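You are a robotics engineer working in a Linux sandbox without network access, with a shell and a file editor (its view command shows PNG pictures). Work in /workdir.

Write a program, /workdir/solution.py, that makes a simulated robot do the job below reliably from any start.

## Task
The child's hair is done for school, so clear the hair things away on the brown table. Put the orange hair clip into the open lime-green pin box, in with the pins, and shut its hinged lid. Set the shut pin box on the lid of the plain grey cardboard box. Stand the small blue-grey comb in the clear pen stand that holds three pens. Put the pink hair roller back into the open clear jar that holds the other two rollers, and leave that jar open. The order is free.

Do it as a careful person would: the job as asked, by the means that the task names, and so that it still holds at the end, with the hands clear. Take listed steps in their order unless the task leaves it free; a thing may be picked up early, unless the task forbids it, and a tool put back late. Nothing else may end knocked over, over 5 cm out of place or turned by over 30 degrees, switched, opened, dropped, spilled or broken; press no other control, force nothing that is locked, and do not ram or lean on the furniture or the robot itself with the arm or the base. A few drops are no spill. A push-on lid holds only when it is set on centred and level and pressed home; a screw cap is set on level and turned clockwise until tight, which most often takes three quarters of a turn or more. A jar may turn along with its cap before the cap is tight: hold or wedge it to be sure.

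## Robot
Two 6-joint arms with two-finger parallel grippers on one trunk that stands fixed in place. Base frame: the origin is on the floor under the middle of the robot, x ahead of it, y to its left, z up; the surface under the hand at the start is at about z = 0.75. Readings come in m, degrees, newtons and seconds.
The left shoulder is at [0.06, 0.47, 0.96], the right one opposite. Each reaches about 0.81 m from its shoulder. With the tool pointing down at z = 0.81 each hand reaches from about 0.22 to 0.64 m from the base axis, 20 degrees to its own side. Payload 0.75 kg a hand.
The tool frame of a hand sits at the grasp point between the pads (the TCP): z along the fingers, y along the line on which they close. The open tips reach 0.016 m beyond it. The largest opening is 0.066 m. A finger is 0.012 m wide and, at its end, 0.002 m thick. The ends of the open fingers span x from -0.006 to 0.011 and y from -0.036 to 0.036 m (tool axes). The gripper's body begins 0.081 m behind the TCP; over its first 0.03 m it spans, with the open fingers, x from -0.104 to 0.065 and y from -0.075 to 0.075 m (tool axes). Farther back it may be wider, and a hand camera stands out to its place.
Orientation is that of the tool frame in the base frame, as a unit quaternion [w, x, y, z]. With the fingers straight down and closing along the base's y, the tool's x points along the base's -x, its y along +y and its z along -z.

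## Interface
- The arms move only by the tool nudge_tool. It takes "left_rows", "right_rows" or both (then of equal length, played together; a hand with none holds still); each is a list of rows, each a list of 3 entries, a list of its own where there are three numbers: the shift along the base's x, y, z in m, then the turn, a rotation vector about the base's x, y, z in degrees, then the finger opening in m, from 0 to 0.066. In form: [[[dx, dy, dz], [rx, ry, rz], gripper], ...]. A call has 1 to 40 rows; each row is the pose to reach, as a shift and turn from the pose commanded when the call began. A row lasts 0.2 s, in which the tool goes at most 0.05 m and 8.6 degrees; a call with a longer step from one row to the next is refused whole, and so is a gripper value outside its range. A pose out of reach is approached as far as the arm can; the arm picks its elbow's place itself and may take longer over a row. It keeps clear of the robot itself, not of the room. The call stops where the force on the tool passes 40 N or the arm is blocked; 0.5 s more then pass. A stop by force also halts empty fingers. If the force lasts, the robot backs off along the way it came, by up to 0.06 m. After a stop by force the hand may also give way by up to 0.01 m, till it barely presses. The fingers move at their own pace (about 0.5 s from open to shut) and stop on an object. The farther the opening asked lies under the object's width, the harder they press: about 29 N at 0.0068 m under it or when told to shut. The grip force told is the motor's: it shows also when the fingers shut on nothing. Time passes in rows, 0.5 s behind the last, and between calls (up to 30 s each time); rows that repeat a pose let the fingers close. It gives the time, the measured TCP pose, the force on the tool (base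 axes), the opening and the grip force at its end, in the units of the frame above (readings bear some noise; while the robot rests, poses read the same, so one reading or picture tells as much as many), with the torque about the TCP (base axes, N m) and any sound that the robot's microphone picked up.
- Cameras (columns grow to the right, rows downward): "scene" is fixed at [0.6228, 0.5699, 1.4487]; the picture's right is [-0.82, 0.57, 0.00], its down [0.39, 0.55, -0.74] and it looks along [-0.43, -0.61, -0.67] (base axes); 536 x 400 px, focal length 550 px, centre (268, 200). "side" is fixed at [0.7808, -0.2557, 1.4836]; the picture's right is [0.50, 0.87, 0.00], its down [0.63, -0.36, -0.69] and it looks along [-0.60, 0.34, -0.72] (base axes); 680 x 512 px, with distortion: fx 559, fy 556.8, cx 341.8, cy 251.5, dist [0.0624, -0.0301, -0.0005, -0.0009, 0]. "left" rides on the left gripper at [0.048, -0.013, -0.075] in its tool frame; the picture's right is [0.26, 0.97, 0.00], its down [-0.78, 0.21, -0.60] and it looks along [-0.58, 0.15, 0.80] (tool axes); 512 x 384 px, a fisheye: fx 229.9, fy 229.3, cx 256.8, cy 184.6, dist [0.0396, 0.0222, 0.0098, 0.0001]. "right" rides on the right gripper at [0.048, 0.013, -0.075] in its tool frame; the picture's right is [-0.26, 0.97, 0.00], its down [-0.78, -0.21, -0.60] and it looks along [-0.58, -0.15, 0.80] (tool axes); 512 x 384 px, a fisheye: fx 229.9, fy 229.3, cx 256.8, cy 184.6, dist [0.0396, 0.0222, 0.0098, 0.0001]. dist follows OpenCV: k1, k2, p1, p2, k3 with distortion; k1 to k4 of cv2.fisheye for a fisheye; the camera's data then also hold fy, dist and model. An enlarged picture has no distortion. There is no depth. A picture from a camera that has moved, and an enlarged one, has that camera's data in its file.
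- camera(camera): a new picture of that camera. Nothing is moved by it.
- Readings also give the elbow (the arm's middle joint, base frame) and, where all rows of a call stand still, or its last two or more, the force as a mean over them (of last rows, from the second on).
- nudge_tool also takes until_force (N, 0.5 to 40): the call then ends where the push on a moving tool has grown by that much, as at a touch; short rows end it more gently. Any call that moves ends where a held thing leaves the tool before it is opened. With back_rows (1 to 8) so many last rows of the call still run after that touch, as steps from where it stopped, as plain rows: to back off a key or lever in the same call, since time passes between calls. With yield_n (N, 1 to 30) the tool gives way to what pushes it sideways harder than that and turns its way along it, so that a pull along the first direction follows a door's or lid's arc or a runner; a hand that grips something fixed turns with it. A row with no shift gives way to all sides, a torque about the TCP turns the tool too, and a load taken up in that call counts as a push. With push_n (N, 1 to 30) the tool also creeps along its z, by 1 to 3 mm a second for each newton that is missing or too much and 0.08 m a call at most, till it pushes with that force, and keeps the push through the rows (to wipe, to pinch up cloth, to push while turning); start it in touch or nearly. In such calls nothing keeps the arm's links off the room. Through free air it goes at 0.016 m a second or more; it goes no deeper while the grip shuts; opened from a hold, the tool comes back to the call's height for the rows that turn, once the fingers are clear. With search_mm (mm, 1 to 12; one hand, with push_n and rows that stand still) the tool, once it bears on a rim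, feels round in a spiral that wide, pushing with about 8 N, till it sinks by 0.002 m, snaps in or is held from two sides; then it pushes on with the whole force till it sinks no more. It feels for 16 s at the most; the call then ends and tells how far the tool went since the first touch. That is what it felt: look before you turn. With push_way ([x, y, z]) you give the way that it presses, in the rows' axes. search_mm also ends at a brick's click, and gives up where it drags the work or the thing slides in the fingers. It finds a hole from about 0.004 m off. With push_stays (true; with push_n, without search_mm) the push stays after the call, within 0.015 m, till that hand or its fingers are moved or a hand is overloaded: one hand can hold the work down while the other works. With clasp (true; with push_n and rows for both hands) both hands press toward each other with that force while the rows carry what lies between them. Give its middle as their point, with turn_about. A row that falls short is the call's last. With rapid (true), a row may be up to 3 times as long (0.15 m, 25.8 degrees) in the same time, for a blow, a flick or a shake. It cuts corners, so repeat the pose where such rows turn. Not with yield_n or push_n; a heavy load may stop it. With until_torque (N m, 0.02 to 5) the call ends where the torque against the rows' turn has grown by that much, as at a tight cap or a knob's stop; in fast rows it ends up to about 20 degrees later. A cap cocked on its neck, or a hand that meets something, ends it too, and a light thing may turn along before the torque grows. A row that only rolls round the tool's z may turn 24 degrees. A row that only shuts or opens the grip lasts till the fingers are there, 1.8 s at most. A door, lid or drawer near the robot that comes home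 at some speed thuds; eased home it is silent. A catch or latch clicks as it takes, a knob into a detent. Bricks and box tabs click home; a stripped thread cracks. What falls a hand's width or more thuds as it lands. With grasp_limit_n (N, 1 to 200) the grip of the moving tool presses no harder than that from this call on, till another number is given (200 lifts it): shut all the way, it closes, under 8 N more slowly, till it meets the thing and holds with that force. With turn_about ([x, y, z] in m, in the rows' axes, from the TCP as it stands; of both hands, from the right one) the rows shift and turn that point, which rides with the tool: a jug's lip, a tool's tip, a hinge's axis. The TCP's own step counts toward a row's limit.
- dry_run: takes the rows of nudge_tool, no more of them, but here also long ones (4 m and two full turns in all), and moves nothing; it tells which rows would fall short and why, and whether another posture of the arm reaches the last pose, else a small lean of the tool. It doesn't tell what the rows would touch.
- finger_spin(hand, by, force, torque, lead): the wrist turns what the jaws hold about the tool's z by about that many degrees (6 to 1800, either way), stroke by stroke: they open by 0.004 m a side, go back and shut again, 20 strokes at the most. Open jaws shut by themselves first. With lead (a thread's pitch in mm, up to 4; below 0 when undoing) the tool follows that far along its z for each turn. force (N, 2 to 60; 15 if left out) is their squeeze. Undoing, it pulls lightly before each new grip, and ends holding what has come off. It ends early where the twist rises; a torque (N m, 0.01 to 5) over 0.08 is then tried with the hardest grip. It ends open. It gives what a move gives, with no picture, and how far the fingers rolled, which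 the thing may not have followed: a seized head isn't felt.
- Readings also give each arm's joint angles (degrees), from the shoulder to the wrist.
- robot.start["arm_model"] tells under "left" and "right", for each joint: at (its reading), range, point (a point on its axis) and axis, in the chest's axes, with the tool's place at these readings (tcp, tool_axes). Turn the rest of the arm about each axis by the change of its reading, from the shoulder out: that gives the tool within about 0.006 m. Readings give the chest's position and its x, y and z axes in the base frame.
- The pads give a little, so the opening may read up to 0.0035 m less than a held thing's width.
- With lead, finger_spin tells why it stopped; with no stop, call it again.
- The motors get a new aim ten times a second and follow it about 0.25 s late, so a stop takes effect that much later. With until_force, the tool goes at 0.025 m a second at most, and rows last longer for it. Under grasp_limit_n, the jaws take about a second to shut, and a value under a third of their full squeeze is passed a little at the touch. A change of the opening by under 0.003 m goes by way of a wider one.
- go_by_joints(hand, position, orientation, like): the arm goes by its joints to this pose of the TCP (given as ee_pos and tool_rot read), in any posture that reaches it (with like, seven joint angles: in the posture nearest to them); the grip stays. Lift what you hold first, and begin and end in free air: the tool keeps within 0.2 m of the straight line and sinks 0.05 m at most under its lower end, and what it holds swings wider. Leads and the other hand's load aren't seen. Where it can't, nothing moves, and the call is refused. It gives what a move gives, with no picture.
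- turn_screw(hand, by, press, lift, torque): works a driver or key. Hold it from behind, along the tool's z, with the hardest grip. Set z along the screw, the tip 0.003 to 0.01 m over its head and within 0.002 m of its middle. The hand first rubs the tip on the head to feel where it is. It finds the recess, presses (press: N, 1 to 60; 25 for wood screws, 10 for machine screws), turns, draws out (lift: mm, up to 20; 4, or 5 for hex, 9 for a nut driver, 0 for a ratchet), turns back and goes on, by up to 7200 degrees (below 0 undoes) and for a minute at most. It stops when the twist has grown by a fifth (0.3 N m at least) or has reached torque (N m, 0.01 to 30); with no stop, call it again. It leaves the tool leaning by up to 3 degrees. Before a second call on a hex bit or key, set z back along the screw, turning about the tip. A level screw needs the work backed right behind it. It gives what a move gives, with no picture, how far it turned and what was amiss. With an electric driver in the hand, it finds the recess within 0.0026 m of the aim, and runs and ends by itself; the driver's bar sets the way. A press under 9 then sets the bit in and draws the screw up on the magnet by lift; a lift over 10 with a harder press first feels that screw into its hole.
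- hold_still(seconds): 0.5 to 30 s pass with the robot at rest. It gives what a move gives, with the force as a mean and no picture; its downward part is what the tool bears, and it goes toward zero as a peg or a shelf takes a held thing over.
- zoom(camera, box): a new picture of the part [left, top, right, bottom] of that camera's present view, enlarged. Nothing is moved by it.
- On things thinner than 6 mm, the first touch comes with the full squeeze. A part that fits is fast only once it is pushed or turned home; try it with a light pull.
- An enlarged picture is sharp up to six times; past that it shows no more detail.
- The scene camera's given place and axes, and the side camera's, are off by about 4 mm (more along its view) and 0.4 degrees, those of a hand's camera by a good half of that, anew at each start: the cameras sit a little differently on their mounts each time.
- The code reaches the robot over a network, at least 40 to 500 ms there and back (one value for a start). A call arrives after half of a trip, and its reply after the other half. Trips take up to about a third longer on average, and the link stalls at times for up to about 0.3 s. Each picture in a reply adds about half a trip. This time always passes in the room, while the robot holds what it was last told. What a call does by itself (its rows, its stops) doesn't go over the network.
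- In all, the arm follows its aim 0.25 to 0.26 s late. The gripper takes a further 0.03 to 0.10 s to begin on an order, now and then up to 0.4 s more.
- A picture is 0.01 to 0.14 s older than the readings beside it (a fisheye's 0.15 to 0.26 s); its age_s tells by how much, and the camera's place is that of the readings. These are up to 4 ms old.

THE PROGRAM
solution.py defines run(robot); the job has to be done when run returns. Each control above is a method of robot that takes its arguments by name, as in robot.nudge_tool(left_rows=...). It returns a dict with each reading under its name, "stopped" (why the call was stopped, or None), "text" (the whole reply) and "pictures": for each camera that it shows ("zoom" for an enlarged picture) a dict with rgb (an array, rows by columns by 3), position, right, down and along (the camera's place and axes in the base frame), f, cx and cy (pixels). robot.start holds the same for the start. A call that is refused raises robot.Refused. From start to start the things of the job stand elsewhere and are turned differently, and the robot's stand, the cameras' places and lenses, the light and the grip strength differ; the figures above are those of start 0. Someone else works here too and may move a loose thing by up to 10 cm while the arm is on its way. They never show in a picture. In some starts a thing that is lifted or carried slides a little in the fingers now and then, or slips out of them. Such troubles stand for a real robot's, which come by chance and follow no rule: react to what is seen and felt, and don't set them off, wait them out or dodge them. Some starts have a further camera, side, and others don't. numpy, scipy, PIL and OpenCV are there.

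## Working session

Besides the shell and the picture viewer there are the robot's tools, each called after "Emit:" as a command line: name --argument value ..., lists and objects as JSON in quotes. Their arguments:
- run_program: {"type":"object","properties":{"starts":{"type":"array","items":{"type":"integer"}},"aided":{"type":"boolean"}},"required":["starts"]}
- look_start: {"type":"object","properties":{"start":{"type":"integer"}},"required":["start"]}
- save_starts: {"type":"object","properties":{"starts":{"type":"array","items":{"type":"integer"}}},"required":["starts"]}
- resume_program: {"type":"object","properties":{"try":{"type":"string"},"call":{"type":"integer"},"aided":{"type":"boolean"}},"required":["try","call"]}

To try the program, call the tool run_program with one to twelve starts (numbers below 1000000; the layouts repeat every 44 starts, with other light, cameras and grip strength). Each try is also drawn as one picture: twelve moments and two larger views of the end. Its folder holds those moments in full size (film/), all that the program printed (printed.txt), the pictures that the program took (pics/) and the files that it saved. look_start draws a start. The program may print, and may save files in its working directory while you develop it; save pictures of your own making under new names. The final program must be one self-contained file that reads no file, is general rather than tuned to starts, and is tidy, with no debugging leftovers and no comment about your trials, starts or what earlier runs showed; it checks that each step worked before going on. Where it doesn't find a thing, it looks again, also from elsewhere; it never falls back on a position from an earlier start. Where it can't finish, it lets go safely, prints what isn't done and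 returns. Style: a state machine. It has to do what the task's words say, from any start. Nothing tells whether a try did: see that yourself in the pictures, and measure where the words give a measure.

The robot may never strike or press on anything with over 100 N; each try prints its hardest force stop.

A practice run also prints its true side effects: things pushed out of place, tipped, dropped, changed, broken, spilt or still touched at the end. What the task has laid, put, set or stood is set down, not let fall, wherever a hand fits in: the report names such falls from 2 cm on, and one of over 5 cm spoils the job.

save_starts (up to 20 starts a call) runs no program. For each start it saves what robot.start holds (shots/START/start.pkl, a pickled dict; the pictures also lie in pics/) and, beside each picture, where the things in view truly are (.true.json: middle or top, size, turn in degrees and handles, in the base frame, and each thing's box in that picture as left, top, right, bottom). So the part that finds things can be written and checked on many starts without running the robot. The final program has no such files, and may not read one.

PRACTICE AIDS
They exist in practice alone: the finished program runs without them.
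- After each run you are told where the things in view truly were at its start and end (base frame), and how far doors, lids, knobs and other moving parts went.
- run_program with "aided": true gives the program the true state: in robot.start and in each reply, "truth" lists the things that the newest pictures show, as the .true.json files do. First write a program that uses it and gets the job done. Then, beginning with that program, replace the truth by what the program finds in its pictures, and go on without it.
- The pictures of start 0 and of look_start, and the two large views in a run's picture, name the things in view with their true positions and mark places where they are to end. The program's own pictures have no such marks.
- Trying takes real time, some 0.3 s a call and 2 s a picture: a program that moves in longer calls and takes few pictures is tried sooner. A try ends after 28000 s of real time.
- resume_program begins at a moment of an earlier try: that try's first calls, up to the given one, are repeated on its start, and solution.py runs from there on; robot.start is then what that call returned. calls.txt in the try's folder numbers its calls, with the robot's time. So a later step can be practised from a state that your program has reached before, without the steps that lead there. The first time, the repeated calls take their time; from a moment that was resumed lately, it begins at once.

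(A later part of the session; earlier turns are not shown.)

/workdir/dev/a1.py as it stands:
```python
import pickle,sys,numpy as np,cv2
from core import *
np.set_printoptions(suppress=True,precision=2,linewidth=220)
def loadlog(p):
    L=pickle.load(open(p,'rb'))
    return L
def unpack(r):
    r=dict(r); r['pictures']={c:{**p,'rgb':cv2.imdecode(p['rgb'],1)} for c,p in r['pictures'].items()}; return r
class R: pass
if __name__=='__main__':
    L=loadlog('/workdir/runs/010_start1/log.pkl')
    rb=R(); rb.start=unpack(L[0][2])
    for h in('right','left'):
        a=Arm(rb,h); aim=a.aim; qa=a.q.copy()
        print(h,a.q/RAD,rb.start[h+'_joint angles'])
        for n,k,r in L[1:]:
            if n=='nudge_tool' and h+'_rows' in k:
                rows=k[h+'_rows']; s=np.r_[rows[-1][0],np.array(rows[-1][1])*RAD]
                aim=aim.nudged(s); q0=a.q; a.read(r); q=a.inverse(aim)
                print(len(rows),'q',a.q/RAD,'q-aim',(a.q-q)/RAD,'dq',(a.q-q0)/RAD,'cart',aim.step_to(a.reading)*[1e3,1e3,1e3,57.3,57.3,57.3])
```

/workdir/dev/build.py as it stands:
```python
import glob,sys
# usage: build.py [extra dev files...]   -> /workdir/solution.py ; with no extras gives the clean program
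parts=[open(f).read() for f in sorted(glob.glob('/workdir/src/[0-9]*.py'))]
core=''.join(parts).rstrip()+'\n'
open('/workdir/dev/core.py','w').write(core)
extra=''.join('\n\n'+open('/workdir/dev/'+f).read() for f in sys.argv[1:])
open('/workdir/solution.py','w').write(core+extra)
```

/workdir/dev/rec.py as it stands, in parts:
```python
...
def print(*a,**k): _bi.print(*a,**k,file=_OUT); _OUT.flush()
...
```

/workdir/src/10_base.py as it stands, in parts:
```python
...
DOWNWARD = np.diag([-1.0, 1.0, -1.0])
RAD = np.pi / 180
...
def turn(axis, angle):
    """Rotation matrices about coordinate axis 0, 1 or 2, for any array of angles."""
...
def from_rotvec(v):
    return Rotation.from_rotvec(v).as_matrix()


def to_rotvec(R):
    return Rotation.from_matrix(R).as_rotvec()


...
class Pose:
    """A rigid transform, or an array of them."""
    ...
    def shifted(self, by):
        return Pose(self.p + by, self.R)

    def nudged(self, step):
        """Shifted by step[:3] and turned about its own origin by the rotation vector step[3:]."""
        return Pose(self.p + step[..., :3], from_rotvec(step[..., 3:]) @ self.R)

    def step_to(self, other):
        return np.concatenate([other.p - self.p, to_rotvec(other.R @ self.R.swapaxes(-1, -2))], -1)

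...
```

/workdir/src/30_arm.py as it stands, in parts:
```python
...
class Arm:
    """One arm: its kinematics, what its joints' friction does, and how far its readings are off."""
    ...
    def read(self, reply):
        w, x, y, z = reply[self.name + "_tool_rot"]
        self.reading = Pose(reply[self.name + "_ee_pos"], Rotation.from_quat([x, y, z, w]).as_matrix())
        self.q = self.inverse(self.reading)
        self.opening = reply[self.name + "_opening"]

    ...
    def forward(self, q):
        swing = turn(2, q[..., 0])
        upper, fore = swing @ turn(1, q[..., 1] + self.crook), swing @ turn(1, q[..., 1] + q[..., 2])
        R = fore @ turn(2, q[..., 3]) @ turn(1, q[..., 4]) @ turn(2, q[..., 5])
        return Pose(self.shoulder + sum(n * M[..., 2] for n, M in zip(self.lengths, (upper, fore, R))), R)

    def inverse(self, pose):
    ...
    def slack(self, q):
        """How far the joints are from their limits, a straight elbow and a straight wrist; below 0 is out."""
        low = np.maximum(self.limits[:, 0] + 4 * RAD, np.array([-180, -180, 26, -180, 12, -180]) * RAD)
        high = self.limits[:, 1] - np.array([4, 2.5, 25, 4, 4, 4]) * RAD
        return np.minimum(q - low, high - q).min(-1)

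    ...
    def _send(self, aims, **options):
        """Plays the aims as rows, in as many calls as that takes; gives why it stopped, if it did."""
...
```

```bash
cd /workdir/dev; cat > a2.py <<'EOF'
from a1 import *
from scipy.optimize import least_squares
L=loadlog('/workdir/runs/010_start1/log.pkl')
rb=R(); rb.start=unpack(L[0][2])
for h in('right','left'):
    a=Arm(rb,h); aim0=a.aim; q00=a.q.copy(); calls=[]
    aim=aim0
    for n,k,r in L[1:]:
        if n=='nudge_tool' and h+'_rows' in k:
            rows=np.array([np.r_[x[0],np.array(x[1])*RAD] for x in k[h+'_rows']])
            P=aim.nudged(rows); aim=P[-1]; q0=a.q; a.read(r); calls.append((P,q0,a.q.copy()))
    def feats(q):
        u=np.sin(q[...,1]+a.crook); f=np.sin(q[...,1]+q[...,2]); return u,f
    def model(x,detail=False):
        out=[]
        for P,q0,q1 in calls:
            Pc=Pose(P.p+x[:3]*1e-3,P.R@from_rotvec(aim0.R.T@(x[3:6]*RAD)))
            A=a.inverse(Pc); q=q0.copy()
            for qa in A:
                u,f=feats(qa); tool=a.forward(qa).R[:,2]; az=np.array([np.cos(qa[0]),np.sin(qa[0]),0]); t=tool@az
                g2=u+0.6*f+0.1*t; g3=f+0.15*t
                bias=np.array([0,x[6]*g2,x[7]*g3,0,x[8]*t,0])*RAD
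                band=(x[9:15]+np.array([0,x[15]*abs(g2),x[16]*abs(g3),0,0,0]))*RAD
                q=np.clip(q,qa+bias-band,qa+bias+band)
            out.append((q1-q)/RAD)
        return np.array(out)
    x0=np.r_[np.zeros(9),0.15,0.8,0.3,0.15,0.15,0.15,0.1,0.1]
    s=least_squares(lambda x:np.r_[model(x).ravel(),1e-2*x[:3]],x0,loss='soft_l1',f_scale=0.1)
    print(h,s.x, 'start reading',aim0.p, to_rotvec(DOWNWARD@aim0.R.T)/RAD)
    e=model(s.x); print('rms',e.std(0))
    if h=='right':
        for (P,q0,q1),ee in zip(calls,e): print(len(P),'dq',(q1-q0)/RAD,'res',ee)
EOF
python3 a2.py
```

```text
right [-0.9  -1.45  5.92  0.77 -0.48 -0.05  1.2   0.23  0.35  0.09  0.55  1.27  0.07  0.2   0.13  0.62 -1.01] start reading [ 0.3  -0.18  1.11] [ 0.34 -0.34 -0.11]
rms [0.09 0.16 0.2  0.1  0.21 0.16]
13 dq [-50.6  -30.85  40.11   0.54 -10.31 -50.5 ] res [ 0.31  0.02  0.07 -0.14 -0.19  0.3 ]
4 dq [ 0.87  1.    1.02 -0.35 -0.77  0.75] res [ 0.2   0.02  0.07  0.06 -0.05 -0.  ]
4 dq [-0.31 -0.63 -0.05  0.    0.11  0.15] res [-0.1   0.03  0.01  0.19  0.14  0.09]
4 dq [ 0.36  0.22  0.05 -0.46 -0.27 -0.09] res [ 0.26  0.14  0.03 -0.16  0.    0.28]
4 dq [-0.36 -0.24 -0.05  0.69  0.41  0.08] res [ 0.05 -0.01 -0.02  0.29  0.05  0.07]
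15 dq [ 57.36  30.14 -20.24  -1.56 -10.56  57.01] res [ 0.28  0.15 -0.13 -0.15  0.33  0.12]
4 dq [-1.29  0.06 -0.08  1.33  0.33 -1.43] res [-0.04  0.04 -0.01  0.04  0.21 -0.06]
8 dq [-23.5   12.33 -16.24   4.68   3.79 -22.9 ] res [ 0.02 -0.18  0.4   0.02  0.07  0.08]
4 dq [ 0.16  0.12 -0.69 -0.35  0.24  0.12] res [ 0.05 -0.11  0.28  0.06  0.04  0.09]
4 dq [ 0.06  0.09  0.27 -0.1   0.12 -0.05] res [ 0.05  0.09 -0.01 -0.    0.1  -0.05]
4 dq [ 0.   -0.06 -0.9   0.02 -0.28 -0.09] res [ 0.   -0.06 -0.26 -0.05 -0.05 -0.09]
4 dq [ 0.07  0.    1.02 -0.14  0.02  0.05] res [ 0.07  0.    0.01 -0.2  -0.16 -0.1 ]
10 dq [ -7.81  22.62 -18.6    1.27 -22.96 -35.3 ] res [-0.08  0.2  -0.26  0.02  0.33  0.03]
4 dq [ 0.22 -0.02  0.41 -0.75 -0.75  0.19] res [-0.03 -0.02 -0.31  0.04  0.01 -0.28]
4 dq [ 0.03 -0.09 -0.25 -0.12  0.32  0.58] res [-0.02 -0.09 -0.09 -0.01  0.11 -0.04]
4 dq [ 0.03 -0.06  0.12  0.1  -0.52 -0.4 ] res [ 0.03 -0.05  0.09  0.   -0.35 -0.17]
4 dq [ 0.02 -0.17 -0.24 -0.13  0.87  0.48] res [ 0.02 -0.04 -0.19 -0.07  0.4   0.1 ]
5 dq [ 0.06  5.52 -2.27  0.04 -4.29 -0.17] res [ 0.06 -0.17 -0.2  -0.12  0.11  0.17]
4 dq [-0.03  0.74 -0.01  0.13 -0.4  -0.13] res [-0.01 -0.11  0.02 -0.02 -0.4   0.12]
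4 dq [-0.05  0.1  -0.2  -0.03  0.59  0.01] res [-0.02 -0.06 -0.01  0.01  0.22  0.01]
4 dq [ 0.03  0.06 -0.12 -0.09 -0.28  0.06] res [ 0.03  0.06 -0.   -0.07 -0.17  0.06]
5 dq [ 0.15 -5.56  1.38  0.07  4.83  0.14] res [-0.08 -0.02  0.02 -0.04 -0.06  0.04]
4 dq [ 0.06 -0.26  0.05  0.27  0.06 -0.39] res [-0.1   0.2   0.05  0.19  0.06 -0.32]
4 dq [ 0.1  -0.38 -0.76 -0.34 -0.13  0.2 ] res [-0.02 -0.   -0.36 -0.03 -0.13 -0.23]
4 dq [-0.07  0.06  0.97  0.23  0.09  0.21] res [-0.06  0.06  0.    0.2   0.06 -0.12]
4 dq [ 0.04  0.02 -0.14 -0.18 -0.08 -0.02] res [ 0.04  0.07  0.04  0.02 -0.08 -0.02]
7 dq [ 2.95 -2.83  3.28 -0.67 18.83  0.47] res [-0.05 -0.41  0.25 -0.09 -0.07 -0.04]
4 dq [-0.    0.79 -0.22  0.58  0.38 -0.59] res [-0.    0.05 -0.19  0.2   0.35 -0.37]
4 dq [ 0.05 -0.03 -0.07 -0.19 -0.23  0.55] res [ 0.05 -0.03 -0.07  0.05  0.04  0.26]
4 dq [-0.02 -0.05  0.04  0.    0.03 -0.38] res [-0.02 -0.05 -0.08  0.    0.14 -0.11]
5 dq [ 0.12  2.69  5.04  0.02 -7.82 -0.11] res [ 0.12 -0.03  0.05  0.02  0.11 -0.09]
4 dq [ 0.01 -0.06 -0.17 -0.03  0.11  0.26] res [ 0.08 -0.25 -0.15 -0.03  0.11  0.25]
4 dq [-0.05  0.29 -0.08  0.06  0.02 -0.08] res [ 0.14 -0.1  -0.08  0.06  0.02  0.1 ]
4 dq [-0.07 -0.09  0.08  0.01 -0.47  0.02] res [ 0.11 -0.09  0.09  0.06 -0.47  0.18]
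4 dq [ 0.02  0.19  0.02 -0.09 -0.08  0.03] res [ 0.03  0.    0.04  0.02 -0.3   0.26]
5 dq [-0.2  -3.2  -4.62 -0.03  8.4  -0.28] res [ 0.02 -0.36  0.46 -0.03 -0.17 -0.05]
4 dq [ 0.09 -0.04 -0.54  0.    0.1   0.01] res [ 0.01 -0.04  0.05 -0.01  0.1  -0.01]
4 dq [-0.04 -0.13  0.44  0.26 -0.24 -0.11] res [-0.04 -0.13  0.35  0.22 -0.23 -0.19]
4 dq [ 0.01  0.25 -0.36 -0.24  0.63  0.08] res [-0.02 -0.01 -0.2   0.07  0.44 -0.22]
4 dq [ 0.05 -0.04  0.12 -0.01 -0.69  0.49] res [ 0.01 -0.04  0.05 -0.01 -0.18  0.22]
7 dq [  4.36   6.01 -20.04   0.23   4.62  -0.43] res [-0.08  0.54 -0.31  0.06  0.09 -0.22]
4 dq [ 0.1  -0.52  0.33 -0.05  0.07  0.11] res [-0.01  0.09  0.17  0.   -0.05 -0.15]
4 dq [-0.08 -0.24  0.12  0.08 -0.02  0.03] res [-0.03 -0.08  0.27  0.08 -0.11 -0.02]
4 dq [ 0.18  0.1  -0.07 -0.16 -0.12  0.07] res [ 0.12  0.1   0.2  -0.08 -0.16  0.05]
4 dq [-0.14 -0.01  0.    0.17  0.1  -0.14] res [ 0.02 -0.01  0.31  0.08 -0.14 -0.14]
5 dq [ 0.03  2.39  3.95  0.02 -6.82  0.06] res [ 0.03  0.09 -0.23  0.08  0.07  0.02]
4 dq [ 0.06  0.39  0.25 -0.27 -0.32 -0.05] res [ 0.06  0.13 -0.12 -0.12 -0.06 -0.04]
5 dq [-0.03 -2.09 -4.5   0.13  6.88  0.38] res [ 0.1   0.09  0.46 -0.06 -0.56  0.25]
4 dq [-0.09 -0.05 -0.68  0.18  0.82 -0.39] res [ 0.08  0.39 -0.    0.06 -0.15  0.03]
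4 dq [-0.03 -0.84  0.63 -0.01 -0.25 -0.03] res [-0.03 -0.21  0.34  0.09 -0.23 -0.03]
4 dq [ 0.02 -0.01 -0.21 -0.26  0.16  0.04] res [ 0.02 -0.16 -0.02 -0.07  0.16  0.04]
4 dq [-0.02  0.7  -0.26  0.24 -0.03 -0.04] res [-0.02  0.24 -0.26  0.11  0.25 -0.04]
18 dq [-35.8  -68.37  70.59  -0.41   5.61  -1.3 ] res [-0.03  0.21 -0.42 -0.02  0.21 -0.33]
4 dq [ 0.78  2.35  1.96 -0.04 -1.16  1.03] res [-0.09  0.32 -0.26 -0.04  0.13 -0.12]
4 dq [ 0.04 -1.59  0.11  0.07 -0.35 -0.14] res [-0.05  0.11  0.13 -0.09 -0.35 -0.14]
4 dq [ 0.14  0.69 -0.18  0.07  0.51  0.25] res [ 0.    0.15  0.15  0.01  0.04 -0.01]
4 dq [-0.18 -0.21 -0.33  0.03 -0.12 -0.28] res [-0.12  0.27 -0.09  0.03  0.06 -0.28]
left [-0.81  0.58 12.2  -1.11 -0.79  0.01  1.24  0.56 -0.01  0.16  0.47 -3.14  0.04 -0.22  0.16  0.68  3.66] start reading [0.35 0.07 1.02] [-0.69 -0.46  0.11]
rms [0.1  0.17 0.26 0.09 0.18 0.19]
```

```bash
cd /workdir/dev; cat > x_servo.py <<'EOF'
def eased(a,b,n):
    s=np.linspace(0,1,n+1)[1:]
    return a+(1-(1-s)**2)[:,None]*(b-a)
class Sv:
    def __init__(s,arm):
        s.a=arm; s.aim=arm.q.copy(); s.way=np.zeros(6); s.mid=np.zeros(6); s.band=np.array([.12,1.1,.35,.12,.15,.15])*RAD
    def go(s,path,under=1.0,dead=0.05):
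        a=s.a; start=a.q.copy(); last=start; way=s.way.copy(); aims=[]; moved=np.zeros(6,bool)
        here=s.aim-start
        for q in path:
            m=np.abs(q-last)>dead*RAD
            way=np.where(m,np.sign(q-last),way); last=np.where(m,q,last); moved|=m
            off=np.where(way==s.way,here,here+(way-s.way)*s.band*under)
            aims.append(np.where(moved,q+off,s.aim))
        a._send(aims); s.aim=aims[-1]; s.way=way
        print('   want',(path[-1]-start)/RAD,'miss',(a.q-path[-1])/RAD,'off',(s.aim-a.q)/RAD,'mm',(a.forward(a.q).p-a.forward(path[-1]).p)*1e3)
def run(robot):
    np.set_printoptions(precision=2)
    a=Arm(robot,'right'); s=Sv(a); rng=np.random.default_rng(1)
    for k in range(7):
        while True:
            X=np.array([rng.uniform(.3,.62),rng.uniform(-.35,-.05),.9]); az=np.arctan2(*(X[:2]-a.shoulder[:2])[::-1])
            P=Pose(X,turn(2,az)@turn(1,-rng.uniform(0,35)*RAD)@turn(2,rng.uniform(-1,1))@DOWNWARD)
            if a.slack(a.inverse(P.shifted([0,0,.06])))>3*RAD: break
        print('goal',P.p)
        q=a.inverse(P.shifted([0,0,.06])); s.go(eased(a.q,q,int(np.abs(q-a.q).max()/(4*RAD))+4))
        for dz in (.025,.008,0):
            s.go(eased(a.q,a.inverse(P.shifted([0,0,dz])),5))
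        for i in range(2): s.go(eased(a.q,a.inverse(P),3),0.8)
        q=a.q.copy(); a.read(robot.hold_still(seconds=3)); print('   creep',(a.q-q)/RAD,(a.forward(a.q).p-a.forward(q).p)*1e3)
        s.go(eased(a.q,a.inverse(P.shifted([0,0,.03])),5))
        q=a.q.copy(); a.read(robot.hold_still(seconds=3)); print('   creep',(a.q-q)/RAD,(a.forward(a.q).p-a.forward(q).p)*1e3)
EOF
python3 build.py x_servo.py rec.py
```

```text
(no output)
```

Emit:
run_program --starts '[1]'

```text
start 1: the program ran to its end; ended at 151 s after 63 calls; force stops 0; side effects: none; picture: runs/011_start1/film.png
truly, at the start (base frame, m): orange hair clip middle [0.506, -0.211, 0.751], turned 165.0 degrees; pin box middle [0.636, -0.175, 0.76], turned 109.0 degrees; pin box lid middle [0.599, -0.187, 0.799], turned to 101.1 degrees (shut 0.0, open 115.0); gift box lid middle [0.601, 0.092, 0.811], turned -45.0 degrees; fine comb middle [0.284, 0.001, 0.751], turned -45.0 degrees; pen stand middle [0.382, 0.141, 0.788], turned -45.0 degrees; hair roller middle [0.556, -0.128, 0.78], turned 38.0 degrees; roller jar middle [0.46, 0.035, 0.794], turned -45.0 degrees; pen middle [0.396, 0.118, 0.811], turned -46.0 degrees; pen middle [0.373, 0.141, 0.812], turned -42.0 degrees; pen middle [0.381, 0.157, 0.808], turned -44.0 degrees; hair roller middle [0.445, 0.04, 0.784], turned -100.0 degrees; hair roller middle [0.471, 0.046, 0.784], turned -100.0 degrees; charging plug middle [0.445, 0.225, 0.753], turned -174.0 degrees; gift box middle [0.601, 0.092, 0.779], turned -45.0 degrees; folded notice middle [0.304, 0.366, 0.765], its own corners [[0.27, 0.282, 0.75], [0.295, 0.284, 0.807], [0.279, 0.443, 0.807], [0.253, 0.441, 0.75]], 53% lying open
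truly, at the end (base frame, m): orange hair clip middle [0.506, -0.211, 0.751], turned 165.0 degrees; pin box middle [0.636, -0.175, 0.76], turned 109.0 degrees; pin box lid middle [0.599, -0.187, 0.799], turned to 101.1 degrees (shut 0.0, open 115.0); gift box lid middle [0.601, 0.092, 0.811], turned -45.0 degrees; fine comb middle [0.284, 0.001, 0.751], turned -45.0 degrees; pen stand middle [0.382, 0.141, 0.788], turned -45.0 degrees; hair roller middle [0.556, -0.128, 0.78], turned 38.0 degrees; roller jar middle [0.46, 0.035, 0.794], turned -45.0 degrees; hair roller middle [0.445, 0.04, 0.784], turned -100.0 degrees; hair roller middle [0.471, 0.046, 0.784], turned -100.0 degrees; pen middle [0.396, 0.118, 0.811], turned -46.0 degrees; pen middle [0.373, 0.141, 0.812], turned -42.0 degrees; pen middle [0.381, 0.157, 0.808], turned -44.0 degrees; orange hair clip jaw middle [0.503, -0.211, 0.758], turned to -0.0 degrees (shut 0.0, open 26.0); charging plug middle [0.445, 0.225, 0.753], turned -174.0 degrees; gift box middle [0.601, 0.092, 0.779], turned -45.0 degrees
truly, parts that move: pin box lid turns from 0 (shut) to 115 (open) degrees: 101.1 at the start, 101.1 to 101.1 on the way, 101.1 at the end; orange hair clip jaw turns from 0 (shut) to 26 (open) degrees: -0 at the start, -0 to -0 on the way, -0 at the end
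```

```bash
cd /workdir; cat runs/011_start1/out.txt
```

```text
goal [ 0.46 -0.06  0.9 ]
   want [  -4.62   41.58  -37.96   -0.04   -9.15 -101.01] miss [-0.45  1.63 -1.31  1.    1.69 -0.36] off [ 0.33 -0.53  0.96 -0.96 -1.84  0.21] mm [-0.78 -2.24 -9.5 ]
   want [ 0.45 -2.19  9.03 -1.   -8.85  0.36] miss [ 0.22 -0.01  0.8  -0.11 -0.34  0.15] off [ 0.35 -2.72  0.86 -0.97 -1.5   0.36] mm [-2.48  0.06 -4.2 ]
   want [-0.22  0.26  1.99  0.11 -2.7  -0.15] miss [-0.22  0.18 -1.2   0.3   1.03 -0.32] off [ 0.34 -0.7   2.06 -1.03 -2.53  0.38] mm [ 1.42 -0.24  4.5 ]
   want [ 0.22  0.02  2.36 -0.3  -2.39  0.32] miss [ 0.01  0.03  0.65  0.16 -0.45 -0.09] off [ 0.57 -0.76  1.41 -1.43 -2.08  0.77] mm [-1.18 -0.34 -3.8 ]
   want [-0.01 -0.03 -0.65 -0.16  0.45  0.09] miss [ 0.07  0.07 -0.21 -0.07  0.25 -0.08] off [ 0.51 -0.79  1.06 -1.36 -2.08  0.84] mm [-0.38  0.26  0.4 ]
   want [-0.07 -0.07  0.21  0.07 -0.25  0.08] miss [ 0.04 -0.03  0.87 -0.2  -0.63  0.16] off [ 0.28 -2.52  0.75 -0.96 -1.7   0.68] mm [-0.68 -1.14 -4.3 ]
   creep [-0.   -0.07  0.08 -0.01 -0.    0.16] [-0.1 -0.2  0.3]
   want [-0.03 -0.37 -5.82  0.21  5.97 -0.32] miss [-0.02  0.17 -0.41 -0.04  0.   -0.18] off [ 0.34 -2.62  0.39 -0.91 -1.4   0.41] mm [1.22 0.66 0.6 ]
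   creep [ 0.01 -0.23  0.09  0.02 -0.2   0.01] [0.2 0.5 1.9]
goal [ 0.4  -0.22  0.9 ]
   want [ -9.08 -46.54  71.75   0.03 -48.56  61.98] miss [-0.09 -1.43  1.12  0.85 -1.1  -1.55] off [ 0.42 -0.96 -0.13 -1.81 -0.39  2.24] mm [-2.69 -0.7   5.1 ]
   want [ 0.09  4.7   2.48 -0.85 -5.76  1.55] miss [ 0.03  0.    0.28  0.23 -0.21 -0.32] off [ 0.63  1.24 -0.41 -2.28 -0.19  2.56] mm [-1.19 -0.1  -1.4 ]
   want [-0.03  1.87  1.2  -0.23 -3.14  0.32] miss [ 0.1  -0.04  0.14 -0.05  0.02 -0.04] off [ 0.56  1.28 -0.55 -2.23 -0.2   2.61] mm [-1.09  0.   -0.6 ]
   want [-0.1   0.98  0.49  0.05 -1.59  0.04] miss [-0.06  0.3  -0.37  0.16  0.66 -0.11] off [ 0.38  0.98 -0.18 -2.44 -0.86  2.67] mm [ 0.11 -0.2  -1.1 ]
   want [ 0.06 -0.3   0.37 -0.16 -0.66  0.11] miss [ 0.02  0.09 -0.17 -0.27  0.08  0.4 ] off [ 0.56 -0.87 -0.01 -2.17 -0.94  2.27] mm [0.71 0.2  0.2 ]
   want [-0.02 -0.09  0.17  0.27 -0.08 -0.4 ] miss [ 0.   -0.29  0.25  0.51 -0.3  -0.62] off [ 0.57 -0.57 -0.26 -2.49 -0.64  2.65] mm [-0.69  0.4   1.2 ]
   creep [ 0.01 -0.12  0.11 -0.01  0.01  0.02] [-0.5 -0.3  0.2]
   want [-0.01 -2.91 -2.94 -0.5   6.2   0.6 ] miss [ 0.09  0.31 -0.1  -0.73 -0.37  0.91] off [ 0.49 -0.76 -0.97 -1.99  0.02  2.02] mm [ 1.61  0.4  -1.  ]
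   creep [-0.09 -0.09 -0.15  0.41  0.05 -0.39] [0.6 0.5 1.5]
goal [ 0.48 -0.34  0.9 ]
   want [-18.87   0.76  -8.32   0.32  10.51 -15.29] miss [-0.04  0.91 -0.46 -0.28  0.6   0.37] off [ 0.38  0.62 -0.36 -1.88 -0.63  1.74] mm [ 0.73 -0.77 -4.9 ]
   want [ 0.04  2.09  4.06  0.28 -7.2  -0.37] miss [-0.25 -0.28  0.18  0.09  0.08 -0.23] off [ 0.59  0.9   0.16 -1.97 -1.01  1.98] mm [-0.57 -1.97  0.9 ]
   want [ 0.25  2.    1.3  -0.09 -3.28  0.23] miss [ 0.25 -0.03  0.26 -0.4  -0.24  0.26] off [ 0.58  0.93 -0.09 -1.81 -0.77  2.02] mm [-1.07  0.93 -0.9 ]
   want [-0.25  0.9   0.38  0.4  -1.26 -0.26] miss [-0.22 -0.11  0.01  0.7   0.05 -1.04] off [ 0.55  1.04 -0.11 -2.27 -0.82  2.76] mm [ 0.03 -0.47  0.7 ]
   want [ 0.22  0.11 -0.01 -0.7  -0.05  1.04] miss [-0.08 -0.03  0.23  0.55 -0.5  -0.34] off [ 0.83  1.07 -0.32 -3.02 -0.27  3.33] mm [ 0.13  0.33 -0.3 ]
   want [ 0.08  0.03 -0.23 -0.55  0.5   0.34] miss [ 0.08  0.06 -0.   -0.42  0.15  0.6 ] off [ 0.75  0.98 -0.88 -2.6  -0.18  2.74] mm [-0.47 -0.27 -0.7 ]
   creep [ 0.06  0.1  -0.22 -0.28  0.13  0.26] [0.8 0.2 0.3]
   want [-0.14 -3.22 -2.37  0.7   5.36 -0.86] miss [-0.06 -0.22 -0.09  0.09  0.28 -0.41] off [ 0.52 -1.1  -0.57 -2.17 -0.59  2.59] mm [-0.17 -0.37  1.8 ]
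   creep [ 0.   -0.08 -0.32 -0.42  0.17  0.75] [ 1.5 -0.4  2.3]
goal [ 0.41 -0.11  0.9 ]
   want [ 28.82  17.21 -33.77   0.33  32.58   9.36] miss [ 0.22  0.43  0.78 -0.83 -0.97  1.37] off [ 0.54  0.75 -1.03 -0.92  0.21  0.77] mm [ 0.39 -0.73 -7.6 ]
   want [-0.22  1.32  3.35  0.83 -4.92 -1.37] miss [ 0.18 -0.   -0.13 -0.29  0.43  0.2 ] off [ 0.12  0.75 -0.2  -0.63 -0.52  0.27] mm [-1.01 -0.13  0.5 ]
   want [-0.18  1.08  1.82  0.29 -3.19 -0.2 ] miss [-0.08  0.01  0.13  0.1  -0.25 -0.11] off [ 0.2   0.74 -0.33 -0.73 -0.27  0.38] mm [ 0.39 -0.13 -0.6 ]
   want [ 0.08  0.55  0.6  -0.1  -1.03  0.11] miss [-0.02 -0.21  0.41  0.11 -0.31 -0.2 ] off [ 0.46  0.95 -0.73 -1.08  0.04  0.88] mm [-0.71 -0.53 -0.2 ]
   want [ 0.02  0.21 -0.41 -0.11  0.31  0.2 ] miss [-0.04  0.07  0.06  0.1   0.02 -0.17] off [ 0.47  0.89 -1.35 -1.18  0.26  1.05] mm [-0.31 -0.33 -0.9 ]
   want [ 0.04 -0.07 -0.06 -0.1  -0.02  0.17] miss [-0.    0.13 -0.13 -0.19  0.13 -0.16] off [ 0.44 -1.   -1.22 -0.99  0.15  1.21] mm [ 0.49 -0.33 -0.5 ]
   creep [ 0.06 -0.12 -0.1  -0.01 -0.04  0.06] [0.2 0.9 1.6]
   want [-0.06 -1.93 -2.72  0.2   4.77  0.09] miss [ 0.02  0.81 -0.37  0.08  0.33  0.41] off [ 0.12 -1.69 -0.75 -0.83 -0.14  0.74] mm [-0.11  0.47 -5.1 ]
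   creep [-0.02 -0.18 -0.07 -0.   -0.02  0.08] [0.5 0.2 1.9]
goal [ 0.34 -0.23  0.9 ]
   want [ -5.48 -22.81  25.52  -0.08   0.27  21.42] miss [ 0.18 -0.73  0.09 -0.59 -0.02  0.  ] off [-0.04 -0.78 -0.07 -0.48 -0.1   0.66] mm [ 0.11 -0.73  4.3 ]
   want [-0.18  3.32  3.92  0.59 -6.58 -0.  ] miss [-0.21  0.06  0.37  0.07 -0.24 -0.07] off [ 0.17  1.35 -0.44 -0.31 -0.16  0.73] mm [-0.29 -1.73 -2.2 ]
   want [ 0.21  1.46  1.31 -0.07 -2.96  0.07] miss [ 0.06  0.05 -0.15  0.02  0.29  0.45] off [ 0.35  1.3  -0.29 -0.57 -0.45  0.28] mm [-0.39  0.27  0.3 ]
   want [-0.06  0.72  0.88 -0.02 -1.79 -0.45] miss [-0.21  0.03  0.17  0.24 -0.08 -0.75] off [ 0.32  1.27 -0.46 -0.8  -0.37  0.73] mm [-0.19 -1.03 -1.  ]
   want [ 0.21 -0.03 -0.17 -0.24  0.08  0.75] miss [ 0.06  0.15 -0.01  0.09 -0.11  0.07] off [ 0.45  1.15 -1.01 -0.88 -0.02  0.9 ] mm [-0.19  0.67 -0.9 ]
   want [-0.06 -0.15  0.01 -0.09  0.11 -0.07] miss [ 0.09  0.18 -0.16 -0.24  0.04  0.29] off [ 0.16 -0.79 -0.86 -0.64 -0.06  0.37] mm [ 0.51  0.37 -0.4 ]
   creep [-0.03 -0.16 -0.11 -0.04  0.01 -0.02] [0.8 0.3 1.6]
   want [-0.06 -2.73 -2.67  0.28  5.6  -0.27] miss [ 0.01  0.09  0.43 -0.1  -0.52  0.12] off [ 0.18 -0.72 -1.19 -0.27  0.45  0.27] mm [-0.39 -0.63 -2.6 ]
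   creep [-0.04 -0.17 -0.15  0.04  0.15 -0.07] [0.4 0.2 1.8]
goal [ 0.54 -0.27  0.9 ]
   want [-17.36  19.56 -32.91   0.06   3.65 -82.37] miss [-0.21  1.5  -0.89  1.1   1.46 -0.52] off [ 0.42  0.15 -0.15 -1.41 -1.16  0.86] mm [-1.52  0.98 -9.6 ]
   want [ 0.21  0.31  4.91 -1.1  -7.29  0.52] miss [-0.    0.13 -0.17  0.08  0.18 -0.12] off [ 0.67  0.02  0.73 -1.73 -1.64  1.28] mm [ 0.08  0.28 -0.3 ]
   want [ 0.    0.98  1.81 -0.08 -2.92  0.12] miss [ 0.02  0.03 -0.39  0.08  0.49 -0.1 ] off [ 0.65 -0.01  1.12 -1.81 -2.12  1.38] mm [0.18 0.48 1.5 ]
   want [-0.02  0.53  1.09 -0.08 -1.75  0.1 ] miss [ 0.05 -0.   -0.08  0.07  0.22 -0.06] off [ 0.61 -0.    1.2  -1.88 -2.34  1.44] mm [-0.52  0.48  0.3 ]
   want [-0.05  0.    0.08 -0.07 -0.22  0.06] miss [-0.    0.04  0.66 -0.1  -0.87 -0.1 ] off [ 0.42 -0.05  0.54 -1.78 -1.47  1.54] mm [-0.52 -0.52 -3.4 ]
   want [ 0.   -0.04 -0.66  0.1   0.87  0.1 ] miss [-0.01  0.05  0.22 -0.13  0.05 -0.01] off [ 0.43 -0.06 -0.25 -1.45 -1.28  1.55] mm [-1.12 -0.92 -1.8 ]
   creep [-0.01 -0.03 -0.04 -0.08 -0.08 -0.04] [ 0.6 -0.1  0.6]
   want [ 0.02 -1.98 -3.04  0.21  4.86  0.06] miss [-0.01 -0.15 -0.29 -0.23  0.38  0.52] off [ 0.43 -2.08  0.08 -1.14 -1.58  1.08] mm [ 0.48 -0.62  2.7 ]
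   creep [-0.03 -0.2   0.01  0.12 -0.14 -0.08] [0.4 0.3 1.9]
goal [ 0.35 -0.06  0.9 ]
   want [31.67 -5.25  3.32  0.11  1.22 98.67] miss [ 0.55 -0.41  1.26 -1.12 -1.82  0.84] off [ 0.15 -1.46 -0.5  -0.14  0.38  0.31] mm [-1.21  1.02 -2.1 ]
   want [-0.55  2.45  2.61  1.12 -4.09 -0.84] miss [-0.01 -0.52  0.48 -0.21 -0.41  0.03] off [-0.07  1.26 -0.98  0.07  0.49 -0.02] mm [ 0.09 -1.08  2.1 ]
   want [ 0.01  1.73  1.1   0.21 -2.38 -0.03] miss [-0.25  0.06 -0.02  0.68  0.04 -0.67] off [ 0.16  1.2  -0.96 -0.61  0.45  0.68] mm [ 0.29 -0.28 -0.4 ]
   want [ 0.25  0.56  0.7  -0.68 -1.34  0.67] miss [ 0.08  0.1  -0.09 -0.12  0.11  0.22] off [ 0.32  1.1  -0.88 -0.73  0.34  0.77] mm [-0.31  0.22 -0.5 ]
   want [-0.08 -0.1   0.09  0.12 -0.11 -0.22] miss [ 0.09  0.11 -0.05 -0.13  0.07  0.23] off [ 0.04 -0.77 -0.82 -0.41  0.27  0.3 ] mm [-0.41  0.22 -0.7 ]
   want [-0.09 -0.11  0.05  0.13 -0.07 -0.23] miss [ 0.02  0.05  0.16  0.08 -0.28  0.15] off [ 0.02 -0.82 -0.98 -0.5   0.55  0.15] mm [-0.31  0.22 -1.1 ]
   creep [-0.03 -0.07  0.07  0.01 -0.   -0.04] [ 0.  -0.4  0.2]
   want [ 0.01 -2.14 -2.99 -0.09  5.2  -0.11] miss [-0.06  0.65 -0.4   0.06  0.27  0.09] off [ 0.1  -1.4  -1.35 -0.81  0.58  0.1 ] mm [ 0.79  0.42 -3.6 ]
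   creep [ 0.03 -0.13 -0.15 -0.13  0.05  0.09] [0.5 0.5 2. ]
real 126 s, cpu 1 s, calls 64
```

```bash
cd /workdir/dev; cat > a3.py <<'EOF'
from a1 import *
L=loadlog('/workdir/runs/011_start1/log.pkl')
rb=R(); rb.start=unpack(L[0][2]); h='right'
a=Arm(rb,h); aim=a.aim
print(L[1][2]['text'])
def jac(q): 
    P=a.forward(q); return np.array([P.step_to(a.forward(q+e))/1e-5 for e in 1e-5*np.eye(6)]).T
for n,k,r in L[1:30]:
    if n=='nudge_tool':
        rows=k[h+'_rows']; s=np.r_[rows[-1][0],np.array(rows[-1][1])*RAD]
        aim=aim.nudged(s)
    q0=a.q; a.read(r); q=a.inverse(aim)
    jr=np.array(r[h+'_joint angles'])[[0,1,3,4,5,6]]
    tau=jac(a.q).T@np.r_[r[h+'_wrist_force'],r[h+'_torque']]
    print('%5.1f'%r['t'],'q',a.q/RAD,'q-jr',a.q/RAD-jr,'off',(q-a.q)/RAD,'tau',tau)
EOF
python3 a3.py
```

```text
t: 6.5
left_ee_pos: [0.3477, 0.0663, 1.0236]
left_tool_rot: [-0.006, 0.001, 1.0, 0.005]
left_wrist_force: [-1.1, 1.6, 0.3]
left_torque: [-0.02, -0.06, 0.02]
left_opening: 0.0661
left_grip_force: 0.1
left_joint angles: [54.5, 29.7, 0.0, 54.1, 0.2, 97.1, 54.4]
left_elbow: [0.1764, 0.3071, 1.1919]
right_ee_pos: [0.463, -0.0671, 0.9505]
right_tool_rot: [-0.027, 0.746, -0.666, -0.007]
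right_wrist_force: [-18.5, -18.5, -3.2]
right_torque: [-0.07, 0.06, -0.02]
right_opening: 0.0661
right_grip_force: 0.0
right_joint angles: [44.6, 47.4, 0.0, 36.8, 1.0, 92.9, -51.7]
right_elbow: [0.2461, -0.2864, 1.1203]
right joints allow a turn about the tool's z of: [220.0, -120.0]
chest position: [0.0, 0.0001, 0.96]
chest axes: [[1.0, 0.0, 0.0], [0.0, 1.0, 0.0], [0.0, 0.0, 1.0]]
  6.5 q [ 44.64  47.25  37.01   1.    92.7  -51.77] q-jr [ 0.04 -0.15  0.21 -0.   -0.2  -0.07] off [ 0.33 -0.53  0.96 -0.96 -1.84  0.21] tau [-0.02  2.16  5.51 -0.04  5.34  0.02]
  8.3 q [ 45.31  45.05  46.84  -0.11  83.51 -51.26] q-jr [ 0.01 -0.15  0.24 -0.01 -0.19  0.14] off [ 0.35 -2.72  0.86 -0.97 -1.5   0.36] tau [-0.01 -1.44 -5.85  0.06 -5.28 -0.01]
 10.0 q [ 44.87  45.49  47.64   0.3   81.84 -51.73] q-jr [-0.03  0.09 -0.16  0.1   0.14 -0.03] off [ 0.34 -0.7   2.06 -1.03 -2.53  0.38] tau [ 0.85 -3.31 -2.4   0.21 -0.51  0.03]
 11.8 q [ 45.1   45.55  50.64   0.16  79.   -51.5 ] q-jr [-0.    0.05  0.04  0.06 -0.1   0.1 ] off [ 0.57 -0.76  1.41 -1.43 -2.08  0.77] tau [-0.15 -2.19 -1.32  0.04 -0.03 -0.04]
 13.1 q [ 45.16  45.58  49.78  -0.07  79.7  -51.49] q-jr [-0.04  0.08 -0.12  0.13  0.1   0.01] off [ 0.51 -0.79  1.06 -1.36 -2.08  0.84] tau [-0.25  2.71  6.16  0.    4.63 -0.03]
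 14.4 q [ 45.13  45.48  50.86  -0.2   78.83 -51.25] q-jr [ 0.03 -0.02  0.06 -0.    0.03 -0.05] off [ 0.28 -2.52  0.75 -0.96 -1.7   0.68] tau [-0.29  1.83 -0.63 -0.23 -1.78 -0.05]
 18.1 q [ 45.12  45.41  50.94  -0.21  78.82 -51.09] q-jr [ 0.02  0.01  0.04 -0.01 -0.08  0.11] off [ 0.28 -2.45  0.68 -0.96 -1.69  0.53] tau [ 0.5  -0.84 -5.19  0.07 -4.68 -0.04]
 19.8 q [ 45.06  45.21  44.71  -0.04  84.79 -51.59] q-jr [-0.04  0.11 -0.09  0.06  0.09  0.01] off [ 0.34 -2.62  0.39 -0.91 -1.4   0.41] tau [-0.19  3.84  2.35 -0.19  0.19 -0.02]
 23.6 q [ 45.08  44.98  44.8   -0.03  84.59 -51.58] q-jr [-0.02 -0.02  0.1   0.07 -0.11  0.02] off [ 0.32 -2.39  0.3  -0.93 -1.2   0.39] tau [-0.03  2.8   0.85 -0.13 -0.81  0.02]
 28.5 q [ 35.91  -2.99 117.68   0.85  34.93   8.86] q-jr [-0.09  0.01  0.08  0.15 -0.17 -0.14] off [ 0.42 -0.96 -0.13 -1.81 -0.39  2.24] tau [ 0.26  0.09 -4.47 -0.11 -2.32 -0.14]
 30.2 q [ 36.03   1.71 120.44   0.23  28.96  10.08] q-jr [-0.07  0.01  0.04  0.03 -0.04 -0.02] off [ 0.63  1.24 -0.41 -2.28 -0.19  2.56] tau [-0.54 -3.02 -2.93 -0.06 -0.62  0.04]
 31.9 q [ 36.1    3.54 121.77  -0.05  25.84  10.36] q-jr [ 0.   -0.06 -0.03 -0.25 -0.06  0.26] off [ 0.56  1.28 -0.55 -2.23 -0.2   2.61] tau [ 0.24 -1.93 -1.6   0.13 -0.22  0.05]
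 33.6 q [ 35.94   4.81 121.89   0.16  24.91  10.29] q-jr [-0.06  0.01 -0.01  0.16  0.01 -0.11] off [ 0.38  0.98 -0.18 -2.44 -0.86  2.67] tau [ 0.12 -1.88 -0.73  0.11  0.15  0.06]
 35.0 q [ 36.02   4.6  122.1   -0.27  24.33  10.81] q-jr [ 0.02  0.   -0.    0.03 -0.07  0.11] off [ 0.56 -0.87 -0.01 -2.17 -0.94  2.27] tau [-0.2   0.88 -3.56  0.03 -1.78  0.05]
 36.3 q [ 36.     4.22 122.51   0.51  23.95   9.79] q-jr [ 0.    0.02  0.01  0.01 -0.05 -0.01] off [ 0.57 -0.57 -0.26 -2.49 -0.64  2.65] tau [-0.61  0.8  -3.95 -0.   -1.99  0.09]
 40.0 q [ 36.01   4.1  122.62   0.5   23.96   9.81] q-jr [ 0.01  0.   -0.08 -0.   -0.04  0.01] off [ 0.56 -0.45 -0.37 -2.48 -0.65  2.63] tau [-0.45  1.19 -2.96  0.   -1.54  0.07]
 41.7 q [ 36.09   1.5  119.58  -0.73  29.78  11.31] q-jr [ 0.09 -0.1  -0.02 -0.23 -0.02  0.21] off [ 0.49 -0.76 -0.97 -1.99  0.02  2.02] tau [-0.39  3.7   2.86  0.02  0.49  0.08]
 45.4 q [ 36.     1.41 119.43  -0.32  29.83  10.92] q-jr [-0.1  -0.09  0.03  0.18 -0.07 -0.18] off [ 0.58 -0.67 -0.82 -2.4  -0.03  2.42] tau [-0.09  3.1   1.7   0.07  0.06  0.07]
 47.8 q [ 17.09   3.08 110.65  -0.28  40.95  -4.  ] q-jr [-0.01 -0.02 -0.05  0.02  0.05  0.1 ] off [ 0.38  0.62 -0.36 -1.88 -0.63  1.74] tau [ 0.31  0.81  4.31  0.04  2.12 -0.04]
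 49.5 q [ 16.88   4.88 114.9    0.09  33.83  -4.61] q-jr [-0.02 -0.02  0.1  -0.01 -0.07 -0.01] off [ 0.59  0.9   0.16 -1.97 -1.01  1.98] tau [ 0.17 -2.58 -2.41 -0.03 -0.46 -0.05]
 51.2 q [ 17.38   6.85 116.45  -0.4   30.31  -4.11] q-jr [-0.02  0.05  0.05  0.   -0.09  0.09] off [ 0.58  0.93 -0.09 -1.81 -0.77  2.02] tau [-0.47 -2.56 -2.52 -0.   -0.53  0.09]
 52.9 q [ 16.91   7.63 116.85   0.7   29.09  -5.41] q-jr [ 0.01 -0.07  0.15 -0.1  -0.21  0.09] off [ 0.55  1.04 -0.11 -2.27 -0.82  2.76] tau [ 0.17 -2.66 -2.31 -0.   -0.44 -0.05]
 54.2 q [ 17.04   7.71 117.06   0.55  28.54  -4.71] q-jr [-0.06  0.01 -0.04  0.15 -0.06 -0.31] off [ 0.83  1.07 -0.32 -3.02 -0.27  3.33] tau [-0.72 -2.89 -2.62 -0.06 -0.55  0.05]
 55.7 q [ 17.21   7.81 116.84  -0.42  29.19  -3.78] q-jr [ 0.01  0.01  0.04  0.28 -0.01 -0.18] off [ 0.75  0.98 -0.88 -2.6  -0.18  2.74] tau [-0.22  0.55  4.23  0.02  2.    0.05]
 59.5 q [ 17.26   7.91 116.62  -0.7   29.32  -3.51] q-jr [-0.04  0.01 -0.08  0.    0.02  0.09] off [ 0.69  0.88 -0.66 -2.32 -0.31  2.47] tau [-0.15 -0.18  2.34  0.05  1.17  0.04]
 61.2 q [ 17.07   4.47 114.16   0.09  34.97  -4.78] q-jr [-0.03 -0.03  0.06 -0.01 -0.13 -0.08] off [ 0.52 -1.1  -0.57 -2.17 -0.59  2.59] tau [ 0.06  3.95  2.53 -0.06  0.22 -0.04]
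 64.9 q [ 17.07   4.39 113.84  -0.33  35.14  -4.03] q-jr [-0.03 -0.01  0.04 -0.13 -0.06  0.17] off [ 0.51 -1.02 -0.25 -1.75 -0.76  1.84] tau [ 0.37  2.36  0.69  0.02 -0.21 -0.05]
 68.0 q [46.11 22.03 80.85 -0.83 66.75  6.7 ] q-jr [ 0.01  0.03  0.05  0.07 -0.05 -0.  ] off [ 0.54  0.75 -1.03 -0.92  0.21  0.77] tau [-0.16  1.44  5.45 -0.13  3.29 -0.02]
 69.8 q [46.07 23.35 84.07 -0.29 62.26  5.53] q-jr [-0.03 -0.05  0.07  0.11 -0.04  0.03] off [ 0.12  0.75 -0.2  -0.63 -0.52  0.27] tau [ 0.48 -2.68 -2.03  0.1  -0.18 -0.01]
```

```bash
cd /workdir/dev; cat > x_servo2.py <<'EOF'
def run(robot):
    np.set_printoptions(precision=2)
    a=Arm(robot,'right'); 
    X=np.array([.48,-.34,.9]); P=Pose(X,turn(2,.3)@turn(1,-25*RAD)@DOWNWARD)
    q=a.inverse(P); a._send(list(np.linspace(a.q,q,14)[1:])); aim=q.copy(); q0=a.q.copy(); p0=a.reading.p
    def show(tag,r=None): print('%-8s'%tag,'aim',(aim-q)/RAD,'q',(a.q-q0)/RAD,'mm',(a.reading.p-p0)*1e3)
    def hold(n):
        for i in range(n): a.read(robot.hold_still(seconds=.5)); show('hold')
    hold(3)
    for j,d,n in ((4,.15,10),(2,.12,14),(3,.2,8),(1,.3,10)):
        for i in range(n):
            aim[j]+=d*RAD; a._send([aim.copy()]); show('J%d'%(j+1))
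        hold(2)
    for k in range(3):
        b=aim+np.array([0,-1,-2,0,3,0])*RAD; s=np.linspace(0,1,6)[1:]; a._send(list(aim+(1-(1-s)**2)[:,None]*(b-aim))); aim=b; show('eased'); hold(2)
    for k in range(3):
        b=aim+np.array([0,-1,-2,0,3,0])*RAD; a._send(list(np.linspace(aim,b,4)[1:])); aim=b; show('plain'); hold(2)
EOF
python3 build.py x_servo2.py rec.py
```

```text
(no output)
```

Emit:
run_program --starts '[1]'

```text
start 1: the program ran to its end; ended at 79 s after 72 calls; force stops 0; side effects: none; picture: runs/012_start1/film.png
truly, at the start (base frame, m): orange hair clip middle [0.506, -0.211, 0.751], turned 165.0 degrees; pin box middle [0.636, -0.175, 0.76], turned 109.0 degrees; pin box lid middle [0.599, -0.187, 0.799], turned to 101.1 degrees (shut 0.0, open 115.0); gift box lid middle [0.601, 0.092, 0.811], turned -45.0 degrees; fine comb middle [0.284, 0.001, 0.751], turned -45.0 degrees; pen stand middle [0.382, 0.141, 0.788], turned -45.0 degrees; hair roller middle [0.556, -0.128, 0.78], turned 38.0 degrees; roller jar middle [0.46, 0.035, 0.794], turned -45.0 degrees; pen middle [0.396, 0.118, 0.811], turned -46.0 degrees; pen middle [0.373, 0.141, 0.812], turned -42.0 degrees; pen middle [0.381, 0.157, 0.808], turned -44.0 degrees; hair roller middle [0.445, 0.04, 0.784], turned -100.0 degrees; hair roller middle [0.471, 0.046, 0.784], turned -100.0 degrees; charging plug middle [0.445, 0.225, 0.753], turned -174.0 degrees; gift box middle [0.601, 0.092, 0.779], turned -45.0 degrees; folded notice middle [0.304, 0.366, 0.765], its own corners [[0.27, 0.282, 0.75], [0.295, 0.284, 0.807], [0.279, 0.443, 0.807], [0.253, 0.441, 0.75]], 53% lying open
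truly, at the end (base frame, m): orange hair clip middle [0.506, -0.211, 0.751], turned 165.0 degrees; pin box middle [0.636, -0.175, 0.76], turned 109.0 degrees; pin box lid middle [0.599, -0.187, 0.799], turned to 101.1 degrees (shut 0.0, open 115.0); gift box lid middle [0.601, 0.092, 0.811], turned -45.0 degrees; fine comb middle [0.284, 0.001, 0.751], turned -45.0 degrees; pen stand middle [0.382, 0.141, 0.788], turned -45.0 degrees; hair roller middle [0.556, -0.128, 0.78], turned 38.0 degrees; roller jar middle [0.46, 0.035, 0.794], turned -45.0 degrees; pen middle [0.396, 0.118, 0.811], turned -46.0 degrees; pen middle [0.373, 0.141, 0.812], turned -42.0 degrees; orange hair clip jaw middle [0.503, -0.211, 0.758], turned to -0.0 degrees (shut 0.0, open 26.0); pen middle [0.381, 0.157, 0.808], turned -44.0 degrees; hair roller middle [0.445, 0.04, 0.784], turned -100.0 degrees; hair roller middle [0.471, 0.046, 0.784], turned -100.0 degrees; hair pin middle [0.623, -0.179, 0.755], turned 114.0 degrees; hair pin middle [0.637, -0.174, 0.755], turned 109.0 degrees
truly, parts that move: pin box lid turns from 0 (shut) to 115 (open) degrees: 101.1 at the start, 101.1 to 101.1 on the way, 101.1 at the end; orange hair clip jaw turns from 0 (shut) to 26 (open) degrees: -0 at the start, -0 to -0 on the way, -0 at the end
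```

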